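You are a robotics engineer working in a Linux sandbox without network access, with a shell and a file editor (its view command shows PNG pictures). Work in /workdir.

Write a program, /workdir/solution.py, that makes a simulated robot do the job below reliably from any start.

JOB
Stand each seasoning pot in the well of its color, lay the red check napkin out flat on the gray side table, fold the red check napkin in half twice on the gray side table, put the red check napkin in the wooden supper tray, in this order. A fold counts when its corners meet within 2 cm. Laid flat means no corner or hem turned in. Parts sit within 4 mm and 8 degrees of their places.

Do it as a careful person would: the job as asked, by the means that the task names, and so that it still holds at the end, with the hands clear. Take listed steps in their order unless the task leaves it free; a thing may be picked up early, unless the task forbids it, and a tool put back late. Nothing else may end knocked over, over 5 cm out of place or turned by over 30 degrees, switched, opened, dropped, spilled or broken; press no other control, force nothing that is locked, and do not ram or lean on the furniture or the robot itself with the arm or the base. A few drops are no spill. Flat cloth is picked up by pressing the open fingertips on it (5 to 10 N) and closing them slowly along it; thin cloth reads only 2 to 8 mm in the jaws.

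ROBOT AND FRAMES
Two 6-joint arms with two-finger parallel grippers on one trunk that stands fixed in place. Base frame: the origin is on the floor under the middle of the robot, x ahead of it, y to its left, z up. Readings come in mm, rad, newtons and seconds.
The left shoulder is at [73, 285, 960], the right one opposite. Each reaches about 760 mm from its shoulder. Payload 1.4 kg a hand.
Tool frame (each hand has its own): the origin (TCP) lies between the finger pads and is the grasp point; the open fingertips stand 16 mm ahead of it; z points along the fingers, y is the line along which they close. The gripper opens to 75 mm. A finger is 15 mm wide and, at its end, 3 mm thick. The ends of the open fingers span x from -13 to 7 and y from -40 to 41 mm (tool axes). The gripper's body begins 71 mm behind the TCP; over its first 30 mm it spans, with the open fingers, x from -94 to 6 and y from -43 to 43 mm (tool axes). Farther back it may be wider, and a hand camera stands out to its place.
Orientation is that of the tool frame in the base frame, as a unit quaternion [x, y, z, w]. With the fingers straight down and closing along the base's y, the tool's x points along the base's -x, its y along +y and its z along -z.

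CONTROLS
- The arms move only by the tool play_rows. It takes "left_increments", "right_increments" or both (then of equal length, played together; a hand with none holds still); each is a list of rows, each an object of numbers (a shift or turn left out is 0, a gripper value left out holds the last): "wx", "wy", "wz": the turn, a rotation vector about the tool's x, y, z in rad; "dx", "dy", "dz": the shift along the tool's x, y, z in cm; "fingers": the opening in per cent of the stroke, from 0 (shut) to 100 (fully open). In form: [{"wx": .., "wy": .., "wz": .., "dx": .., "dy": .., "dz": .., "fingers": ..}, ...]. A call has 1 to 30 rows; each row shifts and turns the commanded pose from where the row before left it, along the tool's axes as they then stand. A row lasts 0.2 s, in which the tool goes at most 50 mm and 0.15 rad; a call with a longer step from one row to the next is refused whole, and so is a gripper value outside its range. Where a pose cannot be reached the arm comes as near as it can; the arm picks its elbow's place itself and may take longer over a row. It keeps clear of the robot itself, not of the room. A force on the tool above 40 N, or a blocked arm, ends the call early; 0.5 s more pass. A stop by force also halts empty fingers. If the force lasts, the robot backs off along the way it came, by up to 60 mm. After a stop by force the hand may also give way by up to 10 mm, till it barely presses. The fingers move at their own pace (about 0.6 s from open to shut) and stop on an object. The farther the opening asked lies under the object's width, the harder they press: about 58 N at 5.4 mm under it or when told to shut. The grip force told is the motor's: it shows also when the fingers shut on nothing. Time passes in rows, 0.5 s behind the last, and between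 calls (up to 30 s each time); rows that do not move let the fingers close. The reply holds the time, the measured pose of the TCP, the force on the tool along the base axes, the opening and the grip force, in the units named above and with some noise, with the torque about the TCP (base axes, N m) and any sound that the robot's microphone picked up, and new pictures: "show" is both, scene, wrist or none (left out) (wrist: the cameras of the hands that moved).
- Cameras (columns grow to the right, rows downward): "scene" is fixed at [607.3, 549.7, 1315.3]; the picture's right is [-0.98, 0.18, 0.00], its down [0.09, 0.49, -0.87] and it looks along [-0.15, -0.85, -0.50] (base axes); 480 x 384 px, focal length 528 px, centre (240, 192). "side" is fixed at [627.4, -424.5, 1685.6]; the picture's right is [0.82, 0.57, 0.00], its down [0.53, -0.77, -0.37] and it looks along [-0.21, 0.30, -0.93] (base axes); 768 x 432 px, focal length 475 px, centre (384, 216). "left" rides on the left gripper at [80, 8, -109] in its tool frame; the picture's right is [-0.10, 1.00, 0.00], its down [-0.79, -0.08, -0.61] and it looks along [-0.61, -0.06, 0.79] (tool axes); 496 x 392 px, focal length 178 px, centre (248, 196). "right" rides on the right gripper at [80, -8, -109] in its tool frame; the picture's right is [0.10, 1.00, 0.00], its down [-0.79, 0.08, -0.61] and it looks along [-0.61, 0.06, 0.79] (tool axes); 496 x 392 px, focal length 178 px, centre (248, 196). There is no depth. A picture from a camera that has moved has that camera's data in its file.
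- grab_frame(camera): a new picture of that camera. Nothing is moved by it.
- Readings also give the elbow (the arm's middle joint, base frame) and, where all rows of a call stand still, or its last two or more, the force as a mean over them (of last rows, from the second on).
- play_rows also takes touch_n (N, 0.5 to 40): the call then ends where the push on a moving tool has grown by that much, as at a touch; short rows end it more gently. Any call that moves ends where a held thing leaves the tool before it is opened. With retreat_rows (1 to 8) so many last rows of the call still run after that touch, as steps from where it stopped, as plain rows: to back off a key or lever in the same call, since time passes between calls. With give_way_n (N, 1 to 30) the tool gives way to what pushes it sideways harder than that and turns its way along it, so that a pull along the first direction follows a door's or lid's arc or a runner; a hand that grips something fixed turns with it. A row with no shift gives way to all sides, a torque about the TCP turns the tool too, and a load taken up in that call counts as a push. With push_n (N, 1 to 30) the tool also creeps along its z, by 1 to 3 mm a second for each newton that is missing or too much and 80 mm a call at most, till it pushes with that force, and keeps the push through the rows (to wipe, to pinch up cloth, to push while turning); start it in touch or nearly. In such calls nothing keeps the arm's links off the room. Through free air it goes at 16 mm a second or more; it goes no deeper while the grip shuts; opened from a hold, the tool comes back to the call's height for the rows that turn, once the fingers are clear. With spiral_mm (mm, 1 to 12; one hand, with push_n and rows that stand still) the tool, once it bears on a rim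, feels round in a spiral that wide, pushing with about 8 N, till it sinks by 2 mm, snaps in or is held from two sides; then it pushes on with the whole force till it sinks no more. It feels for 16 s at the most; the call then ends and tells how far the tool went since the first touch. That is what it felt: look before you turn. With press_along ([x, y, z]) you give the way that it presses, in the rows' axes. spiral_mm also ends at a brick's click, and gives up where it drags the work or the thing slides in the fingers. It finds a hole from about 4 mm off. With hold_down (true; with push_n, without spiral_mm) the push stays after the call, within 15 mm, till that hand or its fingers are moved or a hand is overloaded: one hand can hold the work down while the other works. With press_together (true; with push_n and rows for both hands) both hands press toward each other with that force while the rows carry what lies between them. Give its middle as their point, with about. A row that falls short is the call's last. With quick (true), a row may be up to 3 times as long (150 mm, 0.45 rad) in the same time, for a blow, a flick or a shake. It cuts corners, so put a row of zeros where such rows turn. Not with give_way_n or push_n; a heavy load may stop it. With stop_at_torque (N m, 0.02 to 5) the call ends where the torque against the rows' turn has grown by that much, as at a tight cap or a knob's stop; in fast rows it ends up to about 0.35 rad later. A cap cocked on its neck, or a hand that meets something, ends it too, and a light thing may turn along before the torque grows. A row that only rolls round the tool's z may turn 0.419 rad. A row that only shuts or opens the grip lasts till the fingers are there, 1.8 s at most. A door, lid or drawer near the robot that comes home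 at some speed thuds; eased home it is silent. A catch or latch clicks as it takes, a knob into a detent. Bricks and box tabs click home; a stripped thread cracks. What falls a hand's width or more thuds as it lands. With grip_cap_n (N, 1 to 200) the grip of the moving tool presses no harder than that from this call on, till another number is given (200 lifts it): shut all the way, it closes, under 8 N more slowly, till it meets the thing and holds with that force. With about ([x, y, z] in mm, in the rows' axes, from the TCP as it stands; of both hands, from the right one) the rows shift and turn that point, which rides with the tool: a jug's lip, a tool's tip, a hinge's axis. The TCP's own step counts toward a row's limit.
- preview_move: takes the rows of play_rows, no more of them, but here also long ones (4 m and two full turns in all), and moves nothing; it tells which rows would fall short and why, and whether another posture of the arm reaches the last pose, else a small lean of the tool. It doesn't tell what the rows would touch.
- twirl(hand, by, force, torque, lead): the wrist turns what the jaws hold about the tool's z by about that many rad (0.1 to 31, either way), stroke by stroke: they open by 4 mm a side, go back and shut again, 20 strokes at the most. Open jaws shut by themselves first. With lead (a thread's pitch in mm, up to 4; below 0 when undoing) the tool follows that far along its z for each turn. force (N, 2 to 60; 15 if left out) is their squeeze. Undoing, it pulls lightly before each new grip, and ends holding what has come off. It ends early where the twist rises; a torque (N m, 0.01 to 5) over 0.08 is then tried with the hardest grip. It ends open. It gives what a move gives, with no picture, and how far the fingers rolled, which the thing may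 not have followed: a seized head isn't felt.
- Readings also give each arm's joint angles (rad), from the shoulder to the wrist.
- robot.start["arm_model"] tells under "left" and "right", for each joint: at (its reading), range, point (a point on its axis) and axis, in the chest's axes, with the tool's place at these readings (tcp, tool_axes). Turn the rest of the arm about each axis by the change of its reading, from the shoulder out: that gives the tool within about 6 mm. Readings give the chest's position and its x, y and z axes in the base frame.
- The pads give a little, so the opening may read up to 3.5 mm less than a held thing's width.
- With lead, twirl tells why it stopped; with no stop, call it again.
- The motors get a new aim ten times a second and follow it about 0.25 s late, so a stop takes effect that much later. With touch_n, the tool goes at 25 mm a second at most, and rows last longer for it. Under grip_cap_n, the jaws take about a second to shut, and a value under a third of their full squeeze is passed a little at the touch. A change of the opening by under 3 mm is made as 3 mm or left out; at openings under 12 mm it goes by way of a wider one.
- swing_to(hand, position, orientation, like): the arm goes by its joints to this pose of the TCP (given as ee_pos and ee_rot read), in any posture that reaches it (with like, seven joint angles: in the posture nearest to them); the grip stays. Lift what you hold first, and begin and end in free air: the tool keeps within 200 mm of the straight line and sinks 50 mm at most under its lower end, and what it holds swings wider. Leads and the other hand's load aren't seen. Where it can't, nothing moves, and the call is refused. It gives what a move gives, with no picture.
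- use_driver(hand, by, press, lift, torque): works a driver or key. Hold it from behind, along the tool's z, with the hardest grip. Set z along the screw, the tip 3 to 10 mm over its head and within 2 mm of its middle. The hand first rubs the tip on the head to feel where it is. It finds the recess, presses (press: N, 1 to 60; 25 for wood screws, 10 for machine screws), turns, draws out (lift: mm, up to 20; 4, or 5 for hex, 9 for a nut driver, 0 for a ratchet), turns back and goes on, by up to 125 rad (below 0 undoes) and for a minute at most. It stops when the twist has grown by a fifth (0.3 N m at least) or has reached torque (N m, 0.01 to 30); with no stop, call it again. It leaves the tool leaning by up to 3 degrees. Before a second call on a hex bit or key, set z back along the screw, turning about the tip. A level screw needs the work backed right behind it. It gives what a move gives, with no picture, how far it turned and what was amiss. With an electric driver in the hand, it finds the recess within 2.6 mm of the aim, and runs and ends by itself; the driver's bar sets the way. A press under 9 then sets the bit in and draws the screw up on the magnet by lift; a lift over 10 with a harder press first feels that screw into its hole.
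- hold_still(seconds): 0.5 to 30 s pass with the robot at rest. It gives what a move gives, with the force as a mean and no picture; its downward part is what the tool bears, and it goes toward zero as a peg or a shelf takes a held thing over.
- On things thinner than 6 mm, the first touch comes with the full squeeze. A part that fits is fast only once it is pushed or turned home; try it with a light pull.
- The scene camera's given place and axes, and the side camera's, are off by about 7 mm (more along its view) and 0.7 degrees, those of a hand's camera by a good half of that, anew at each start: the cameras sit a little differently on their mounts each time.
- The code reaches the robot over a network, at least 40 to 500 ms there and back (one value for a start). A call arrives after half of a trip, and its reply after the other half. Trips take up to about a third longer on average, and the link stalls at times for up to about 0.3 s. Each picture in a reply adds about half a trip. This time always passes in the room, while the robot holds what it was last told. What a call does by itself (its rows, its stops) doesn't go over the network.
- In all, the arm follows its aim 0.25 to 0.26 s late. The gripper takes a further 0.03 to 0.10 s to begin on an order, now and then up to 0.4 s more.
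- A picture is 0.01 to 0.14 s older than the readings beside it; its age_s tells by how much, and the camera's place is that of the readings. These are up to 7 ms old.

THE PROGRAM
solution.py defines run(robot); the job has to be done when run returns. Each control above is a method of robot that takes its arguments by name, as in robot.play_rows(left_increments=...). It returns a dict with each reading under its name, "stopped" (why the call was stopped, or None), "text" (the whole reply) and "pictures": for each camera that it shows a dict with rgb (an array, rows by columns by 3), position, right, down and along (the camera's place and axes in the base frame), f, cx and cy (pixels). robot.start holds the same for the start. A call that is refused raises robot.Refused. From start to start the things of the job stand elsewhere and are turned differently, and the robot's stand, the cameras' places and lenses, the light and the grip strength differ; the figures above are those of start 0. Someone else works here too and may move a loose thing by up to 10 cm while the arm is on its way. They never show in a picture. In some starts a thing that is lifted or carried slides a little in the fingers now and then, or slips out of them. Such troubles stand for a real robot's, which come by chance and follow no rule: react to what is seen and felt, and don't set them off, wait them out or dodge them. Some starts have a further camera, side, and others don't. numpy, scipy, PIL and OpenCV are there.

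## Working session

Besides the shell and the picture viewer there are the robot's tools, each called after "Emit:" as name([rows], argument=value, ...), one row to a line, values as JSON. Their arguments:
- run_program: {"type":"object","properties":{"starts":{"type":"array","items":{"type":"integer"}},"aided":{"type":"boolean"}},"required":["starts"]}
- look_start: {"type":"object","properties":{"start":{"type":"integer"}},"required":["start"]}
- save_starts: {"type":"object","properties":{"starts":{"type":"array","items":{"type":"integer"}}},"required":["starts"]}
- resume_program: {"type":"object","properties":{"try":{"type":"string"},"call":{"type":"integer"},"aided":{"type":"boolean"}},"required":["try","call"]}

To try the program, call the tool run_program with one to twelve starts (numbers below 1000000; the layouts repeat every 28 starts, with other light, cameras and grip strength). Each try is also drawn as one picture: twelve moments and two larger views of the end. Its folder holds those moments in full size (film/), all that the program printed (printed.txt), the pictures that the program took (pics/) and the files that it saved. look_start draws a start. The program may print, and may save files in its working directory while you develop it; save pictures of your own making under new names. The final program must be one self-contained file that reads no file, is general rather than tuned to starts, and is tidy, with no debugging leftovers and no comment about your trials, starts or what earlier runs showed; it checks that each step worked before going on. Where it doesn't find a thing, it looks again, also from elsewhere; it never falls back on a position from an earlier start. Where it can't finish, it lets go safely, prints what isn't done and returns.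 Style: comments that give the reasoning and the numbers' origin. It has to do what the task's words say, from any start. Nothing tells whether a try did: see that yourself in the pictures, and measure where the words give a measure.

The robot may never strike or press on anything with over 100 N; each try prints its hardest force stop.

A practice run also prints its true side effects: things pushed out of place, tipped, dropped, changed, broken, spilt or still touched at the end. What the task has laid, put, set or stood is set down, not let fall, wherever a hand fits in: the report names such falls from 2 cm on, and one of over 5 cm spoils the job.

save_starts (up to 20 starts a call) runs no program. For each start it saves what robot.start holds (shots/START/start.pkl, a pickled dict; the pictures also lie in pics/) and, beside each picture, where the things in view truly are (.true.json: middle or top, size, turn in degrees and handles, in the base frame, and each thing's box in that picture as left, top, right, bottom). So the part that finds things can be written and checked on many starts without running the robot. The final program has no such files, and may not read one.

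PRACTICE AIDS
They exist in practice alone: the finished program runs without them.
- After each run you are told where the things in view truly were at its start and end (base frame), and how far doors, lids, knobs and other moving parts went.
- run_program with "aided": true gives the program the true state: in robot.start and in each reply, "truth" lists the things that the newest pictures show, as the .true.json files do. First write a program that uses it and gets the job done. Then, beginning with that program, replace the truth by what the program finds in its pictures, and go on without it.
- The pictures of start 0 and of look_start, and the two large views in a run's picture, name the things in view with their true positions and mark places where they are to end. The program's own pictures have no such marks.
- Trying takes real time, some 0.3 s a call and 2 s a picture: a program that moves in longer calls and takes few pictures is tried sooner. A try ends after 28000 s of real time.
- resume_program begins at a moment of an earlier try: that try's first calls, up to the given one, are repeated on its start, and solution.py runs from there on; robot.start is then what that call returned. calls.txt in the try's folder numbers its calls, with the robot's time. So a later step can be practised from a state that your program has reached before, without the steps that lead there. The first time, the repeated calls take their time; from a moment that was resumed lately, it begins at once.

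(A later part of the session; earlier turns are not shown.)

Emit:
run_program(starts=[152,153,154,155,156,157,158,159,160,161,162,163], aided=true)

```text
start 152: the program ran to its end; ended at 1678 s after 1025 calls; force stops 0; side effects: none; picture: runs/124_start152/film.png
truly, at the start (base frame, mm): white seasoning pot middle [349.0, -391.0, 768.0], turned -94.0 degrees; black seasoning pot middle [328.0, -209.0, 768.0], turned -130.0 degrees; red seasoning pot middle [304.0, -453.0, 768.0], turned -83.0 degrees; green seasoning pot middle [472.0, -209.0, 768.0], turned 67.0 degrees; red check napkin middle [472.0, -63.0, 762.0], its own corners [[417.0, -82.0, 745.0], [471.0, -143.0, 741.0], [514.0, -113.0, 741.0], [456.0, 76.0, 753.0]], 21% lying open; gray side table top [485.0, 65.0, 740.0], turned -90.0 degrees; wooden supper tray top [557.0, -380.0, 745.0], turned -90.0 degrees; piston ring middle [420.0, 170.0, 744.0], turned -90.0 degrees; roll of ground lamb middle [510.0, 167.0, 777.0], turned -90.0 degrees; hand wheel middle [347.0, 285.0, 747.0], turned -90.0 degrees; piston middle [425.0, 255.0, 757.0], turned -90.0 degrees; small ceramic coaster middle [510.0, 167.0, 743.0], turned 0.0 degrees; stuffer barrel middle [510.0, 249.0, 782.0], turned -90.0 degrees; wooden supper tray middle [530.0, -380.0, 752.0], turned -90.0 degrees; stuffing nozzle middle [350.0, 382.0, 750.0], turned 0.0 degrees
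truly, at the end (base frame, mm): white seasoning pot middle [420.0, -298.0, 774.0], turned -3.0 degrees; black seasoning pot middle [418.0, -352.0, 774.0], turned -130.0 degrees; red seasoning pot middle [419.0, -406.0, 774.0], turned 7.0 degrees; green seasoning pot middle [420.0, -460.0, 774.0], turned 67.0 degrees; red check napkin middle [403.0, -74.0, 741.0], its own corners [[550.0, 68.0, 746.0], [549.0, -214.0, 741.0], [262.0, -220.0, 728.0], [263.0, 70.0, 754.0]], 99% lying open; gray side table top [485.0, 65.0, 740.0], turned -90.0 degrees; wooden supper tray top [557.0, -380.0, 745.0], turned -90.0 degrees; piston ring middle [420.0, 170.0, 744.0], turned -90.0 degrees; roll of ground lamb middle [510.0, 167.0, 777.0], turned -90.0 degrees; piston middle [425.0, 255.0, 757.0], turned -90.0 degrees; small ceramic coaster middle [510.0, 167.0, 743.0], turned 0.0 degrees; hand wheel middle [347.0, 285.0, 747.0], turned -90.0 degrees; stuffer barrel middle [510.0, 249.0, 782.0], turned -90.0 degrees; wooden supper tray middle [530.0, -380.0, 752.0], turned -90.0 degrees; stuffing nozzle middle [350.0, 382.0, 750.0], turned 0.0 degrees; stuffer base middle [473.0, 385.0, 820.0], turned -90.0 degrees
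0.21 0.26 0.26 0.45 0.89 0.91 0.91 0.9 0.91 0.91 0.92 0.91 0.9 0.93 0.92 0.96 0.96 0.97 0.97 0.97 0.97 END the napkin is not laid flat

start 153: the program ran to its end; ended at 1878 s after 1071 calls; force stops 0; side effects: none; picture: runs/124_start153/film.png
truly, at the start (base frame, mm): white seasoning pot middle [324.0, -368.0, 768.0], turned 4.0 degrees; black seasoning pot middle [458.0, -225.0, 768.0], turned -170.0 degrees; red seasoning pot middle [325.0, -437.0, 768.0], turned -176.0 degrees; green seasoning pot middle [319.0, -216.0, 768.0], turned 70.0 degrees; red check napkin middle [542.0, -19.0, 756.0], its own corners [[503.0, -31.0, 749.0], [553.0, -100.0, 741.0], [594.0, -53.0, 742.0], [500.0, 99.0, 741.0]], 23% lying open; gray side table top [485.0, 65.0, 740.0], turned -90.0 degrees; wooden supper tray top [557.0, -380.0, 745.0], turned -90.0 degrees; piston ring middle [420.0, 170.0, 744.0], turned -90.0 degrees; wooden supper tray middle [530.0, -380.0, 752.0], turned -90.0 degrees; roll of ground lamb middle [510.0, 167.0, 777.0], turned -90.0 degrees; small ceramic coaster middle [510.0, 167.0, 743.0], turned 0.0 degrees; piston middle [425.0, 255.0, 757.0], turned -90.0 degrees; hand wheel middle [347.0, 285.0, 747.0], turned -90.0 degrees; stuffer barrel middle [510.0, 249.0, 782.0], turned -90.0 degrees; stuffing nozzle middle [350.0, 382.0, 750.0], turned 0.0 degrees
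truly, at the end (base frame, mm): white seasoning pot middle [419.0, -299.0, 774.0], turned 4.0 degrees; black seasoning pot middle [419.0, -353.0, 774.0], turned -170.0 degrees; red seasoning pot middle [419.0, -408.0, 774.0], turned -85.0 degrees; green seasoning pot middle [419.0, -460.0, 774.0], turned 71.0 degrees; red check napkin middle [558.0, -398.0, 750.0], its own corners [[509.0, -320.0, 748.0], [480.0, -318.0, 747.0], [494.0, -327.0, 750.0], [509.0, -339.0, 764.0]], 27% lying open; gray side table top [485.0, 65.0, 740.0], turned -90.0 degrees; wooden supper tray top [557.0, -380.0, 745.0], turned -90.0 degrees; hand wheel middle [347.0, 285.0, 747.0], turned -90.0 degrees; piston middle [425.0, 255.0, 757.0], turned -90.0 degrees; piston ring middle [420.0, 170.0, 744.0], turned -90.0 degrees; stuffer base middle [473.0, 385.0, 820.0], turned -90.0 degrees; stuffer barrel middle [510.0, 249.0, 782.0], turned -90.0 degrees; wooden supper tray middle [530.0, -380.0, 752.0], turned -90.0 degrees; roll of ground lamb middle [510.0, 167.0, 777.0], turned -90.0 degrees; small ceramic coaster middle [510.0, 167.0, 743.0], turned 0.0 degrees; leaflet middle [629.0, 385.0, 887.0], turned -90.0 degrees
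0.23 0.33 0.58 0.63 0.97 0.94 fl286 st13 st9 st8 st8 st9 st9 0.5 0.97 fl281 fl288 st15 st24 st26 sq29 sq32 BAY[17, 17, 24, 25, 29, 40] 2 True DONE

start 154: the program ran to its end; ended at 1331 s after 773 calls; force stops 0; side effects: none; picture: runs/124_start154/film.png
truly, at the start (base frame, mm): white seasoning pot middle [334.0, -475.0, 768.0], turned -69.0 degrees; black seasoning pot middle [338.0, -347.0, 768.0], turned -173.0 degrees; red seasoning pot middle [334.0, -549.0, 768.0], turned 158.0 degrees; green seasoning pot middle [379.0, -143.0, 768.0], turned 14.0 degrees; red check napkin middle [581.0, -80.0, 759.0], its own corners [[501.0, -68.0, 741.0], [528.0, -169.0, 741.0], [662.0, -115.0, 741.0], [571.0, 34.0, 765.0]], 28% lying open; gray side table top [485.0, 15.0, 740.0], turned -90.0 degrees; wooden supper tray top [557.0, -430.0, 745.0], turned -90.0 degrees; piston ring middle [420.0, 120.0, 744.0], turned -90.0 degrees; wooden supper tray middle [530.0, -430.0, 752.0], turned -90.0 degrees; roll of ground lamb middle [510.0, 117.0, 777.0], turned -90.0 degrees; hand wheel middle [347.0, 235.0, 747.0], turned -90.0 degrees; piston middle [425.0, 205.0, 757.0], turned -90.0 degrees; small ceramic coaster middle [510.0, 117.0, 743.0], turned 0.0 degrees; stuffer barrel middle [510.0, 199.0, 782.0], turned -90.0 degrees; stuffing nozzle middle [350.0, 332.0, 750.0], turned 0.0 degrees
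truly, at the end (base frame, mm): white seasoning pot middle [420.0, -349.0, 774.0], turned -9.0 degrees; black seasoning pot middle [419.0, -404.0, 774.0], turned -173.0 degrees; red seasoning pot middle [418.0, -457.0, 774.0], turned -127.0 degrees; green seasoning pot middle [419.0, -511.0, 774.0], turned 14.0 degrees; red check napkin middle [554.0, -433.0, 749.0], its own corners [[489.0, -370.0, 755.0], [491.0, -356.0, 752.0], [496.0, -351.0, 752.0], [499.0, -353.0, 756.0]], 26% lying open; gray side table top [485.0, 15.0, 740.0], turned -90.0 degrees; wooden supper tray top [557.0, -430.0, 745.0], turned -90.0 degrees; stuffing nozzle middle [350.0, 332.0, 750.0], turned 0.0 degrees; spindle middle [355.0, 440.0, 784.0], turned 0.0 degrees; hand wheel middle [347.0, 235.0, 747.0], turned -90.0 degrees; spindle holder middle [355.0, 440.0, 755.0], turned -90.0 degrees; piston middle [425.0, 205.0, 757.0], turned -90.0 degrees; stuffer base middle [473.0, 335.0, 820.0], turned -90.0 degrees; post sleeve middle [390.0, 520.0, 752.0], turned -90.0 degrees; piston ring middle [420.0, 120.0, 744.0], turned -90.0 degrees; stuffer barrel middle [510.0, 199.0, 782.0], turned -90.0 degrees
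0.28 0.4 0.93 0.96 0.98 0.98 0.96 0.96 0.98 fl275 fl282 st12 st12 st13 sq18 sq15 BAY[5, 7, 9, 14, 20, 20] 2 True DONE

start 155: the program ran to its end; ended at 1468 s after 868 calls; force stops 0; side effects: none; picture: runs/124_start155/film.png
truly, at the start (base frame, mm): white seasoning pot middle [343.0, -460.0, 768.0], turned -176.0 degrees; black seasoning pot middle [310.0, -336.0, 768.0], turned -3.0 degrees; red seasoning pot middle [344.0, -266.0, 768.0], turned 137.0 degrees; green seasoning pot middle [346.0, -399.0, 768.0], turned -94.0 degrees; red check napkin middle [526.0, -92.0, 758.0], its own corners [[478.0, -123.0, 742.0], [544.0, -177.0, 741.0], [585.0, -135.0, 741.0], [518.0, 40.0, 741.0]], 23% lying open; gray side table top [485.0, 15.0, 740.0], turned -90.0 degrees; wooden supper tray top [557.0, -430.0, 745.0], turned -90.0 degrees; piston ring middle [420.0, 120.0, 744.0], turned -90.0 degrees; wooden supper tray middle [530.0, -430.0, 752.0], turned -90.0 degrees; roll of ground lamb middle [510.0, 117.0, 777.0], turned -90.0 degrees; hand wheel middle [347.0, 235.0, 747.0], turned -90.0 degrees; piston middle [425.0, 205.0, 757.0], turned -90.0 degrees; small ceramic coaster middle [510.0, 117.0, 743.0], turned 0.0 degrees; stuffer barrel middle [510.0, 199.0, 782.0], turned -90.0 degrees; stuffing nozzle middle [350.0, 332.0, 750.0], turned 0.0 degrees
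truly, at the end (base frame, mm): white seasoning pot middle [408.0, -348.0, 776.0], turned -120.0 degrees; black seasoning pot middle [419.0, -403.0, 774.0], turned -33.0 degrees; red seasoning pot middle [419.0, -457.0, 774.0], turned 136.0 degrees; green seasoning pot middle [418.0, -511.0, 774.0], turned -79.0 degrees; red check napkin middle [515.0, -83.0, 743.0], its own corners [[444.0, -236.0, 745.0], [472.0, -223.0, 747.0], [460.0, 67.0, 750.0], [435.0, 49.0, 741.0]], 52% lying open; gray side table top [485.0, 15.0, 740.0], turned -90.0 degrees; wooden supper tray top [557.0, -430.0, 745.0], turned -90.0 degrees; roll of ground lamb middle [510.0, 117.0, 777.0], turned -90.0 degrees; small ceramic coaster middle [510.0, 117.0, 743.0], turned 0.0 degrees; stuffer barrel middle [510.0, 199.0, 782.0], turned -90.0 degrees; piston ring middle [420.0, 120.0, 744.0], turned -90.0 degrees; wooden supper tray middle [530.0, -430.0, 752.0], turned -90.0 degrees; hand wheel middle [347.0, 235.0, 747.0], turned -90.0 degrees; leaflet middle [629.0, 335.0, 887.0], turned -90.0 degrees; stuffer base middle [473.0, 335.0, 820.0], turned -90.0 degrees
0.23 0.24 0.42 0.85 0.91 0.84 0.93 0.95 0.96 0.98 fl282 fl282 0.45 0.45 0.48 (the left hand has no way to [5) 0.35 0.39 END the napkin is not laid flat

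start 156: the program ran to its end; ended at 1134 s after 634 calls; force stops 0; side effects: none; picture: runs/124_start156/film.png
truly, at the start (base frame, mm): white seasoning pot middle [383.0, -109.0, 768.0], turned -37.0 degrees; black seasoning pot middle [422.0, -188.0, 768.0], turned -86.0 degrees; red seasoning pot middle [392.0, -364.0, 768.0], turned 177.0 degrees; green seasoning pot middle [448.0, -104.0, 768.0], turned 101.0 degrees; red check napkin middle [566.0, -22.0, 763.0], its own corners [[518.0, -10.0, 741.0], [530.0, -112.0, 741.0], [640.0, -59.0, 743.0], [567.0, 106.0, 741.0]], 24% lying open; gray side table top [535.0, 65.0, 740.0], turned -90.0 degrees; wooden supper tray top [607.0, -380.0, 745.0], turned -90.0 degrees; piston ring middle [470.0, 170.0, 744.0], turned -90.0 degrees; hand wheel middle [397.0, 285.0, 747.0], turned -90.0 degrees; wooden supper tray middle [580.0, -380.0, 752.0], turned -90.0 degrees; roll of ground lamb middle [560.0, 167.0, 777.0], turned -90.0 degrees; piston middle [475.0, 255.0, 757.0], turned -90.0 degrees; small ceramic coaster middle [560.0, 167.0, 743.0], turned 0.0 degrees; stuffer barrel middle [560.0, 249.0, 782.0], turned -90.0 degrees; stuffing nozzle middle [400.0, 382.0, 750.0], turned 0.0 degrees
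truly, at the end (base frame, mm): white seasoning pot middle [470.0, -299.0, 774.0], turned 8.0 degrees; black seasoning pot middle [470.0, -353.0, 774.0], turned -86.0 degrees; red seasoning pot middle [468.0, -407.0, 774.0], turned 87.0 degrees; green seasoning pot middle [469.0, -461.0, 774.0], turned 100.0 degrees; red check napkin middle [604.0, -381.0, 749.0], its own corners [[544.0, -302.0, 750.0], [560.0, -316.0, 749.0], [544.0, -300.0, 747.0], [543.0, -319.0, 759.0]], 26% lying open; gray side table top [535.0, 65.0, 740.0], turned -90.0 degrees; wooden supper tray top [607.0, -382.0, 745.0], turned -90.0 degrees; hand wheel middle [397.0, 285.0, 747.0], turned -90.0 degrees; piston middle [475.0, 255.0, 757.0], turned -90.0 degrees; piston ring middle [470.0, 170.0, 744.0], turned -90.0 degrees; stuffer base middle [523.0, 385.0, 820.0], turned -90.0 degrees; stuffer barrel middle [560.0, 249.0, 782.0], turned -90.0 degrees; wooden supper tray middle [580.0, -381.0, 752.0], turned -90.0 degrees; roll of ground lamb middle [560.0, 167.0, 777.0], turned -90.0 degrees
0.24 0.33 0.72 0.93 0.94 fl278 st20 st21 st21 sq22 sq22 sq22 BAY[4, 19, 20, 21, 22, 23] 2 True DONE

start 157: the program ran to its end; ended at 1406 s after 921 calls; force stops 0; side effects: none; picture: runs/124_start157/film.png
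truly, at the start (base frame, mm): white seasoning pot middle [335.0, -164.0, 768.0], turned 78.0 degrees; black seasoning pot middle [528.0, -96.0, 768.0], turned 51.0 degrees; red seasoning pot middle [334.0, -434.0, 768.0], turned -141.0 degrees; green seasoning pot middle [418.0, -123.0, 768.0], turned 46.0 degrees; red check napkin middle [478.0, -26.0, 761.0], its own corners [[426.0, -61.0, 744.0], [496.0, -100.0, 741.0], [535.0, -21.0, 771.0], [420.0, 79.0, 741.0]], 18% lying open; gray side table top [485.0, 115.0, 740.0], turned -90.0 degrees; wooden supper tray top [557.0, -330.0, 745.0], turned -90.0 degrees; piston ring middle [420.0, 220.0, 744.0], turned -90.0 degrees; roll of ground lamb middle [510.0, 217.0, 777.0], turned -90.0 degrees; small ceramic coaster middle [510.0, 217.0, 743.0], turned 0.0 degrees; piston middle [425.0, 305.0, 757.0], turned -90.0 degrees; hand wheel middle [347.0, 335.0, 747.0], turned -90.0 degrees; stuffer barrel middle [510.0, 299.0, 782.0], turned -90.0 degrees; wooden supper tray middle [530.0, -330.0, 752.0], turned -90.0 degrees; stuffing nozzle middle [350.0, 432.0, 750.0], turned 0.0 degrees; stuffer base middle [473.0, 435.0, 820.0], turned -90.0 degrees
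truly, at the end (base frame, mm): white seasoning pot middle [419.0, -250.0, 774.0], turned 78.0 degrees; black seasoning pot middle [418.0, -303.0, 774.0], turned 66.0 degrees; red seasoning pot middle [418.0, -357.0, 774.0], turned -111.0 degrees; green seasoning pot middle [418.0, -411.0, 774.0], turned 45.0 degrees; red check napkin middle [361.0, -4.0, 750.0], its own corners [[338.0, -137.0, 741.0], [350.0, -118.0, 741.0], [406.0, 49.0, 760.0], [332.0, 108.0, 741.0]], 34% lying open; gray side table top [485.0, 115.0, 740.0], turned -90.0 degrees; wooden supper tray top [557.0, -330.0, 745.0], turned -90.0 degrees; piston ring middle [420.0, 220.0, 744.0], turned -90.0 degrees; roll of ground lamb middle [510.0, 217.0, 777.0], turned -90.0 degrees; small ceramic coaster middle [510.0, 217.0, 743.0], turned 0.0 degrees; piston middle [425.0, 305.0, 757.0], turned -90.0 degrees; hand wheel middle [347.0, 335.0, 747.0], turned -90.0 degrees; wooden supper tray middle [530.0, -330.0, 752.0], turned -90.0 degrees; stuffer barrel middle [510.0, 299.0, 782.0], turned -90.0 degrees; stuffer base middle [473.0, 435.0, 820.0], turned -90.0 degrees; leaflet middle [629.0, 435.0, 887.0], turned -90.0 degrees
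0.18 0.32 0.34 0.85 0.94 0.93 0.96 0.97 fl287 fl283 st19 st19 st20 0.26 0.4 0.39 0.38 0.39 END the napkin is not laid flat

start 158: the program ran to its end; ended at 2034 s after 1169 calls; force stops 0; side effects: none; picture: runs/124_start158/film.png
truly, at the start (base frame, mm): white seasoning pot middle [348.0, -507.0, 768.0], turned -96.0 degrees; black seasoning pot middle [358.0, -254.0, 768.0], turned -35.0 degrees; red seasoning pot middle [342.0, -582.0, 768.0], turned -14.0 degrees; green seasoning pot middle [327.0, -426.0, 768.0], turned -168.0 degrees; red check napkin middle [509.0, -211.0, 761.0], its own corners [[448.0, -223.0, 748.0], [510.0, -294.0, 741.0], [561.0, -254.0, 777.0], [471.0, -83.0, 741.0]], 18% lying open; gray side table top [485.0, -35.0, 740.0], turned -90.0 degrees; wooden supper tray top [557.0, -480.0, 745.0], turned -90.0 degrees; piston ring middle [420.0, 70.0, 744.0], turned -90.0 degrees; hand wheel middle [347.0, 185.0, 747.0], turned -90.0 degrees; roll of ground lamb middle [510.0, 67.0, 777.0], turned -90.0 degrees; piston middle [425.0, 155.0, 757.0], turned -90.0 degrees; small ceramic coaster middle [510.0, 67.0, 743.0], turned 0.0 degrees; stuffer barrel middle [510.0, 149.0, 782.0], turned -90.0 degrees; wooden supper tray middle [530.0, -480.0, 752.0], turned -90.0 degrees; stuffing nozzle middle [350.0, 282.0, 750.0], turned 0.0 degrees; stuffer base middle [473.0, 285.0, 820.0], turned -90.0 degrees
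truly, at the end (base frame, mm): white seasoning pot middle [418.0, -435.0, 774.0], turned -86.0 degrees; black seasoning pot middle [413.0, -488.0, 774.0], turned -39.0 degrees; red seasoning pot middle [409.0, -542.0, 774.0], turned -4.0 degrees; green seasoning pot middle [405.0, -596.0, 774.0], turned -173.0 degrees; red check napkin middle [428.0, -209.0, 752.0], its own corners [[401.0, -334.0, 741.0], [418.0, -304.0, 741.0], [425.0, -234.0, 746.0], [364.0, -91.0, 741.0]], 34% lying open; gray side table top [485.0, -35.0, 740.0], turned -90.0 degrees; wooden supper tray top [549.0, -527.0, 745.0], turned -94.0 degrees; piston ring middle [420.0, 70.0, 744.0], turned -90.0 degrees; roll of ground lamb middle [510.0, 67.0, 777.0], turned -90.0 degrees; small ceramic coaster middle [510.0, 67.0, 743.0], turned 0.0 degrees; piston middle [425.0, 155.0, 757.0], turned -90.0 degrees; stuffer barrel middle [510.0, 149.0, 782.0], turned -90.0 degrees; post sleeve middle [390.0, 470.0, 752.0], turned -90.0 degrees; stuffer base middle [473.0, 285.0, 820.0], turned -90.0 degrees; post sleeve middle [390.0, 520.0, 752.0], turned -90.0 degrees; crossbar middle [443.0, 460.0, 746.0], turned -90.0 degrees
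0.18 0.26 0.53 0.85 0.89 0.87 0.88 0.87 0.88 0.91 0.93 0.97 fl287 fl286 fl288 fl288 fl288 fl288 fl280 fl285 st23 st23 st23 sq27 sq25 sq24 BAY[5, 10, 13, 14, 15, 18] None False END the napkin is not laid flat

start 159: the program ran to its end; ended at 2027 s after 1208 calls; force stops 0; side effects: none; picture: runs/124_start159/film.png
truly, at the start (base frame, mm): white seasoning pot middle [330.0, -445.0, 768.0], turned -16.0 degrees; black seasoning pot middle [366.0, -147.0, 768.0], turned 43.0 degrees; red seasoning pot middle [310.0, -524.0, 768.0], turned -38.0 degrees; green seasoning pot middle [407.0, -272.0, 768.0], turned 20.0 degrees; red check napkin middle [503.0, -137.0, 760.0], its own corners [[454.0, -158.0, 741.0], [520.0, -212.0, 741.0], [573.0, -158.0, 756.0], [486.0, -7.0, 741.0]], 20% lying open; gray side table top [485.0, 15.0, 740.0], turned -90.0 degrees; wooden supper tray top [557.0, -430.0, 745.0], turned -90.0 degrees; piston ring middle [420.0, 120.0, 744.0], turned -90.0 degrees; roll of ground lamb middle [510.0, 117.0, 777.0], turned -90.0 degrees; hand wheel middle [347.0, 235.0, 747.0], turned -90.0 degrees; piston middle [425.0, 205.0, 757.0], turned -90.0 degrees; small ceramic coaster middle [510.0, 117.0, 743.0], turned 0.0 degrees; stuffer barrel middle [510.0, 199.0, 782.0], turned -90.0 degrees; wooden supper tray middle [530.0, -430.0, 752.0], turned -90.0 degrees; stuffing nozzle middle [350.0, 332.0, 750.0], turned 0.0 degrees; stuffer base middle [473.0, 335.0, 820.0], turned -90.0 degrees
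truly, at the end (base frame, mm): white seasoning pot middle [420.0, -348.0, 774.0], turned 29.0 degrees; black seasoning pot middle [420.0, -402.0, 774.0], turned 42.0 degrees; red seasoning pot middle [418.0, -456.0, 774.0], turned -23.0 degrees; green seasoning pot middle [420.0, -510.0, 774.0], turned 20.0 degrees; red check napkin middle [558.0, -433.0, 750.0], its own corners [[490.0, -352.0, 747.0], [498.0, -352.0, 747.0], [493.0, -375.0, 751.0], [511.0, -350.0, 750.0]], 26% lying open; gray side table top [485.0, 15.0, 740.0], turned -90.0 degrees; wooden supper tray top [557.0, -430.0, 745.0], turned -90.0 degrees; stuffing nozzle middle [350.0, 332.0, 750.0], turned 0.0 degrees; spindle middle [355.0, 440.0, 784.0], turned 0.0 degrees; hand wheel middle [347.0, 235.0, 747.0], turned -90.0 degrees; spindle holder middle [355.0, 440.0, 755.0], turned -90.0 degrees; brass nut middle [333.0, 507.0, 747.0], turned 0.0 degrees; piston middle [425.0, 205.0, 757.0], turned -90.0 degrees; stuffer base middle [473.0, 335.0, 820.0], turned -90.0 degrees; post sleeve middle [390.0, 520.0, 752.0], turned -90.0 degrees; brass nut middle [333.0, 565.0, 747.0], turned 0.0 degrees
0.2 0.25 0.59 0.94 0.97 fl287 fl282 fl288 0.97 fl286 fl290 fl287 fl290 0.92 fl282 fl285 0.91 1.0 fl286 st12 st13 st19 sq28 sq27 BAY[8, 13, 21, 24, 24, 31] 2 True DONE

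start 160: the program ran to its end; ended at 435 s after 286 calls; force stops 0; side effects: check napkin on the floor; picture: runs/124_start160/film.png
truly, at the start (base frame, mm): white seasoning pot middle [345.0, -383.0, 768.0], turned -35.0 degrees; black seasoning pot middle [334.0, -261.0, 768.0], turned 86.0 degrees; red seasoning pot middle [322.0, -493.0, 768.0], turned -101.0 degrees; green seasoning pot middle [498.0, -214.0, 768.0], turned 179.0 degrees; red check napkin middle [474.0, -35.0, 758.0], its own corners [[436.0, -28.0, 741.0], [456.0, -106.0, 742.0], [519.0, -99.0, 741.0], [502.0, 94.0, 741.0]], 21% lying open; gray side table top [485.0, 65.0, 740.0], turned -90.0 degrees; wooden supper tray top [557.0, -380.0, 745.0], turned -90.0 degrees; piston ring middle [420.0, 170.0, 744.0], turned -90.0 degrees; roll of ground lamb middle [510.0, 167.0, 777.0], turned -90.0 degrees; wooden supper tray middle [530.0, -380.0, 752.0], turned -90.0 degrees; hand wheel middle [347.0, 285.0, 747.0], turned -90.0 degrees; piston middle [425.0, 255.0, 757.0], turned -90.0 degrees; small ceramic coaster middle [510.0, 167.0, 743.0], turned 0.0 degrees; stuffer barrel middle [510.0, 249.0, 782.0], turned -90.0 degrees; stuffing nozzle middle [350.0, 382.0, 750.0], turned 0.0 degrees
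truly, at the end (base frame, mm): white seasoning pot middle [419.0, -299.0, 774.0], turned -6.0 degrees; black seasoning pot middle [420.0, -352.0, 774.0], turned 85.0 degrees; red seasoning pot middle [419.0, -406.0, 774.0], turned -71.0 degrees; green seasoning pot middle [419.0, -460.0, 774.0], turned 179.0 degrees; red check napkin middle [268.0, -63.0, 33.0], its own corners [[438.0, -92.0, 11.0], [270.0, -129.0, 1.0], [171.0, -40.0, 92.0], [191.0, -147.0, 40.0]], 29% lying open; gray side table top [485.0, 65.0, 740.0], turned -90.0 degrees; wooden supper tray top [557.0, -380.0, 745.0], turned -90.0 degrees; hand wheel middle [347.0, 285.0, 747.0], turned -90.0 degrees; stuffing nozzle middle [350.0, 382.0, 750.0], turned 0.0 degrees; piston middle [425.0, 255.0, 757.0], turned -90.0 degrees; piston ring middle [420.0, 170.0, 744.0], turned -90.0 degrees; stuffer base middle [473.0, 385.0, 820.0], turned -90.0 degrees; stuffer barrel middle [510.0, 249.0, 782.0], turned -90.0 degrees; wooden supper tray middle [530.0, -380.0, 752.0], turned -90.0 degrees; roll of ground lamb middle [510.0, 167.0, 777.0], turned -90.0 degrees; crossbar middle [443.0, 560.0, 746.0], turned -90.0 degrees
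0.21 BAY[90, 121, 161, 172, 255, 284] None False (the napkin is not to be seen, ) BAY[90, 121, 161, 172, 255, 284] None False (the napkin is not to be seen, ) BAY[90, 121, 161, 172, 255, 284] None False (the napkin is not to be seen, ) BAY[90, 121, 161, 172, 255, 284] None False (the napkin is not to be seen, ) BAY[90, 121, 161, 172, 255, 284] None False (the napkin is not to be seen, ) END the napkin is not laid flat

start 161: the program ran to its end; ended at 1469 s after 913 calls; force stops 0; side effects: none; picture: runs/124_start161/film.png
truly, at the start (base frame, mm): white seasoning pot middle [310.0, -398.0, 768.0], turned 167.0 degrees; black seasoning pot middle [315.0, -247.0, 768.0], turned 75.0 degrees; red seasoning pot middle [323.0, -488.0, 768.0], turned -74.0 degrees; green seasoning pot middle [383.0, -172.0, 768.0], turned 114.0 degrees; red check napkin middle [468.0, -109.0, 757.0], its own corners [[429.0, -104.0, 741.0], [456.0, -177.0, 741.0], [533.0, -158.0, 742.0], [522.0, 25.0, 741.0]], 24% lying open; gray side table top [485.0, 15.0, 740.0], turned -90.0 degrees; wooden supper tray top [557.0, -430.0, 745.0], turned -90.0 degrees; piston ring middle [420.0, 120.0, 744.0], turned -90.0 degrees; wooden supper tray middle [530.0, -430.0, 752.0], turned -90.0 degrees; roll of ground lamb middle [510.0, 117.0, 777.0], turned -90.0 degrees; hand wheel middle [347.0, 235.0, 747.0], turned -90.0 degrees; piston middle [425.0, 205.0, 757.0], turned -90.0 degrees; small ceramic coaster middle [510.0, 117.0, 743.0], turned 0.0 degrees; stuffer barrel middle [510.0, 199.0, 782.0], turned -90.0 degrees; stuffing nozzle middle [350.0, 332.0, 750.0], turned 0.0 degrees
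truly, at the end (base frame, mm): white seasoning pot middle [419.0, -349.0, 774.0], turned 153.0 degrees; black seasoning pot middle [418.0, -402.0, 774.0], turned 75.0 degrees; red seasoning pot middle [419.0, -456.0, 774.0], turned -164.0 degrees; green seasoning pot middle [419.0, -510.0, 774.0], turned 114.0 degrees; red check napkin middle [432.0, -171.0, 742.0], its own corners [[269.0, -302.0, 742.0], [306.0, -11.0, 743.0], [592.0, -51.0, 741.0], [545.0, -294.0, 741.0]], 94% lying open; gray side table top [485.0, 15.0, 740.0], turned -90.0 degrees; wooden supper tray top [557.0, -430.0, 745.0], turned -90.0 degrees; wooden supper tray middle [530.0, -430.0, 752.0], turned -90.0 degrees; stuffing nozzle middle [350.0, 332.0, 750.0], turned 0.0 degrees; spindle middle [355.0, 440.0, 784.0], turned 0.0 degrees; hand wheel middle [347.0, 235.0, 747.0], turned -90.0 degrees; spindle holder middle [355.0, 440.0, 755.0], turned -90.0 degrees; brass nut middle [333.0, 507.0, 747.0], turned 0.0 degrees; piston middle [425.0, 205.0, 757.0], turned -90.0 degrees; stuffer base middle [473.0, 335.0, 820.0], turned -90.0 degrees; post sleeve middle [390.0, 520.0, 752.0], turned -90.0 degrees
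0.24 0.26 0.85 0.95 fl276 fl277 fl279 st10 st9 st16 st6 st10 sq31 sq31 sq32 sq33 BAY[14, 16, 159, 161, 164, 165] None False 0.28 0.51 0.95 END the napkin is not laid flat

start 162: the program ran to its end; ended at 1513 s after 941 calls; force stops 0; side effects: none; picture: runs/124_start162/film.png
truly, at the start (base frame, mm): white seasoning pot middle [310.0, -396.0, 768.0], turned -88.0 degrees; black seasoning pot middle [435.0, -218.0, 768.0], turned 5.0 degrees; red seasoning pot middle [319.0, -493.0, 768.0], turned -64.0 degrees; green seasoning pot middle [348.0, -304.0, 768.0], turned -79.0 degrees; red check napkin middle [509.0, -88.0, 759.0], its own corners [[459.0, -92.0, 741.0], [493.0, -165.0, 741.0], [566.0, -139.0, 741.0], [538.0, 53.0, 741.0]], 24% lying open; gray side table top [485.0, 65.0, 740.0], turned -90.0 degrees; wooden supper tray top [557.0, -380.0, 745.0], turned -90.0 degrees; piston ring middle [420.0, 170.0, 744.0], turned -90.0 degrees; wooden supper tray middle [530.0, -380.0, 752.0], turned -90.0 degrees; roll of ground lamb middle [510.0, 167.0, 777.0], turned -90.0 degrees; small ceramic coaster middle [510.0, 167.0, 743.0], turned 0.0 degrees; piston middle [425.0, 255.0, 757.0], turned -90.0 degrees; hand wheel middle [347.0, 285.0, 747.0], turned -90.0 degrees; stuffer barrel middle [510.0, 249.0, 782.0], turned -90.0 degrees
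truly, at the end (base frame, mm): white seasoning pot middle [420.0, -298.0, 774.0], turned -43.0 degrees; black seasoning pot middle [418.0, -352.0, 774.0], turned 4.0 degrees; red seasoning pot middle [397.0, -432.0, 792.0], turned -44.0 degrees; green seasoning pot middle [419.0, -461.0, 774.0], turned -79.0 degrees; red check napkin middle [524.0, -65.0, 744.0], its own corners [[473.0, -211.0, 741.0], [444.0, -199.0, 751.0], [445.0, 78.0, 741.0], [479.0, 85.0, 744.0]], 50% lying open; gray side table top [485.0, 65.0, 740.0], turned -90.0 degrees; wooden supper tray top [557.0, -380.0, 745.0], turned -90.0 degrees; roll of ground lamb middle [511.0, 168.0, 777.0], turned -90.0 degrees; small ceramic coaster middle [510.0, 167.0, 743.0], turned 0.0 degrees; piston ring middle [420.0, 170.0, 744.0], turned -90.0 degrees; wooden supper tray middle [530.0, -380.0, 752.0], turned -90.0 degrees; stuffer barrel middle [510.0, 249.0, 782.0], turned -90.0 degrees; piston middle [425.0, 255.0, 757.0], turned -90.0 degrees; hand wheel middle [347.0, 285.0, 747.0], turned -90.0 degrees; leaflet middle [629.0, 385.0, 887.0], turned -90.0 degrees; stuffer base middle [473.0, 385.0, 820.0], turned -90.0 degrees
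POTS not seated: the red pot
0.24 0.29 0.88 0.87 0.91 0.97 fl282 fl292 0.46 0.47 0.52 0.5 0.52 0.53 0.5 0.51 END the napkin is not laid flat

start 163: the program ran to its end; ended at 1047 s after 680 calls; force stops 0; side effects: none; picture: runs/124_start163/film.png
truly, at the start (base frame, mm): white seasoning pot middle [347.0, -409.0, 768.0], turned -23.0 degrees; black seasoning pot middle [411.0, -123.0, 768.0], turned -8.0 degrees; red seasoning pot middle [346.0, -208.0, 768.0], turned 118.0 degrees; green seasoning pot middle [311.0, -274.0, 768.0], turned -51.0 degrees; red check napkin middle [560.0, 12.0, 757.0], its own corners [[490.0, 22.0, 741.0], [504.0, -73.0, 741.0], [638.0, -16.0, 744.0], [568.0, 128.0, 741.0]], 25% lying open; gray side table top [485.0, 115.0, 740.0], turned -90.0 degrees; wooden supper tray top [557.0, -330.0, 745.0], turned -90.0 degrees; piston ring middle [420.0, 220.0, 744.0], turned -90.0 degrees; wooden supper tray middle [530.0, -330.0, 752.0], turned -90.0 degrees; roll of ground lamb middle [510.0, 217.0, 777.0], turned -90.0 degrees; small ceramic coaster middle [510.0, 217.0, 743.0], turned 0.0 degrees; piston middle [425.0, 305.0, 757.0], turned -90.0 degrees; hand wheel middle [347.0, 335.0, 747.0], turned -90.0 degrees; stuffer barrel middle [510.0, 299.0, 782.0], turned -90.0 degrees
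truly, at the end (base frame, mm): white seasoning pot middle [418.0, -250.0, 774.0], turned -38.0 degrees; black seasoning pot middle [419.0, -303.0, 774.0], turned -9.0 degrees; red seasoning pot middle [418.0, -356.0, 774.0], turned 178.0 degrees; green seasoning pot middle [420.0, -410.0, 774.0], turned -51.0 degrees; red check napkin middle [383.0, -10.0, 751.0], its own corners [[409.0, 106.0, 741.0], [493.0, -55.0, 741.0], [371.0, -69.0, 745.0], [355.0, 66.0, 748.0]], 39% lying open; gray side table top [485.0, 115.0, 740.0], turned -90.0 degrees; wooden supper tray top [557.0, -330.0, 745.0], turned -90.0 degrees; piston ring middle [420.0, 220.0, 744.0], turned -90.0 degrees; roll of ground lamb middle [510.0, 217.0, 777.0], turned -90.0 degrees; small ceramic coaster middle [510.0, 217.0, 743.0], turned 0.0 degrees; piston middle [425.0, 305.0, 757.0], turned -90.0 degrees; hand wheel middle [347.0, 335.0, 747.0], turned -90.0 degrees; wooden supper tray middle [530.0, -330.0, 752.0], turned -90.0 degrees; stuffer barrel middle [510.0, 299.0, 782.0], turned -90.0 degrees; stuffing nozzle middle [350.0, 432.0, 750.0], turned 0.0 degrees; stuffer base middle [473.0, 435.0, 820.0], turned -90.0 degrees
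0.25 0.46 0.78 (the napkin has slipped) 0.21 0.2 0.21 0.23 0.27 0.22 0.24 0.21 0.19 END the napkin is not laid flat
```

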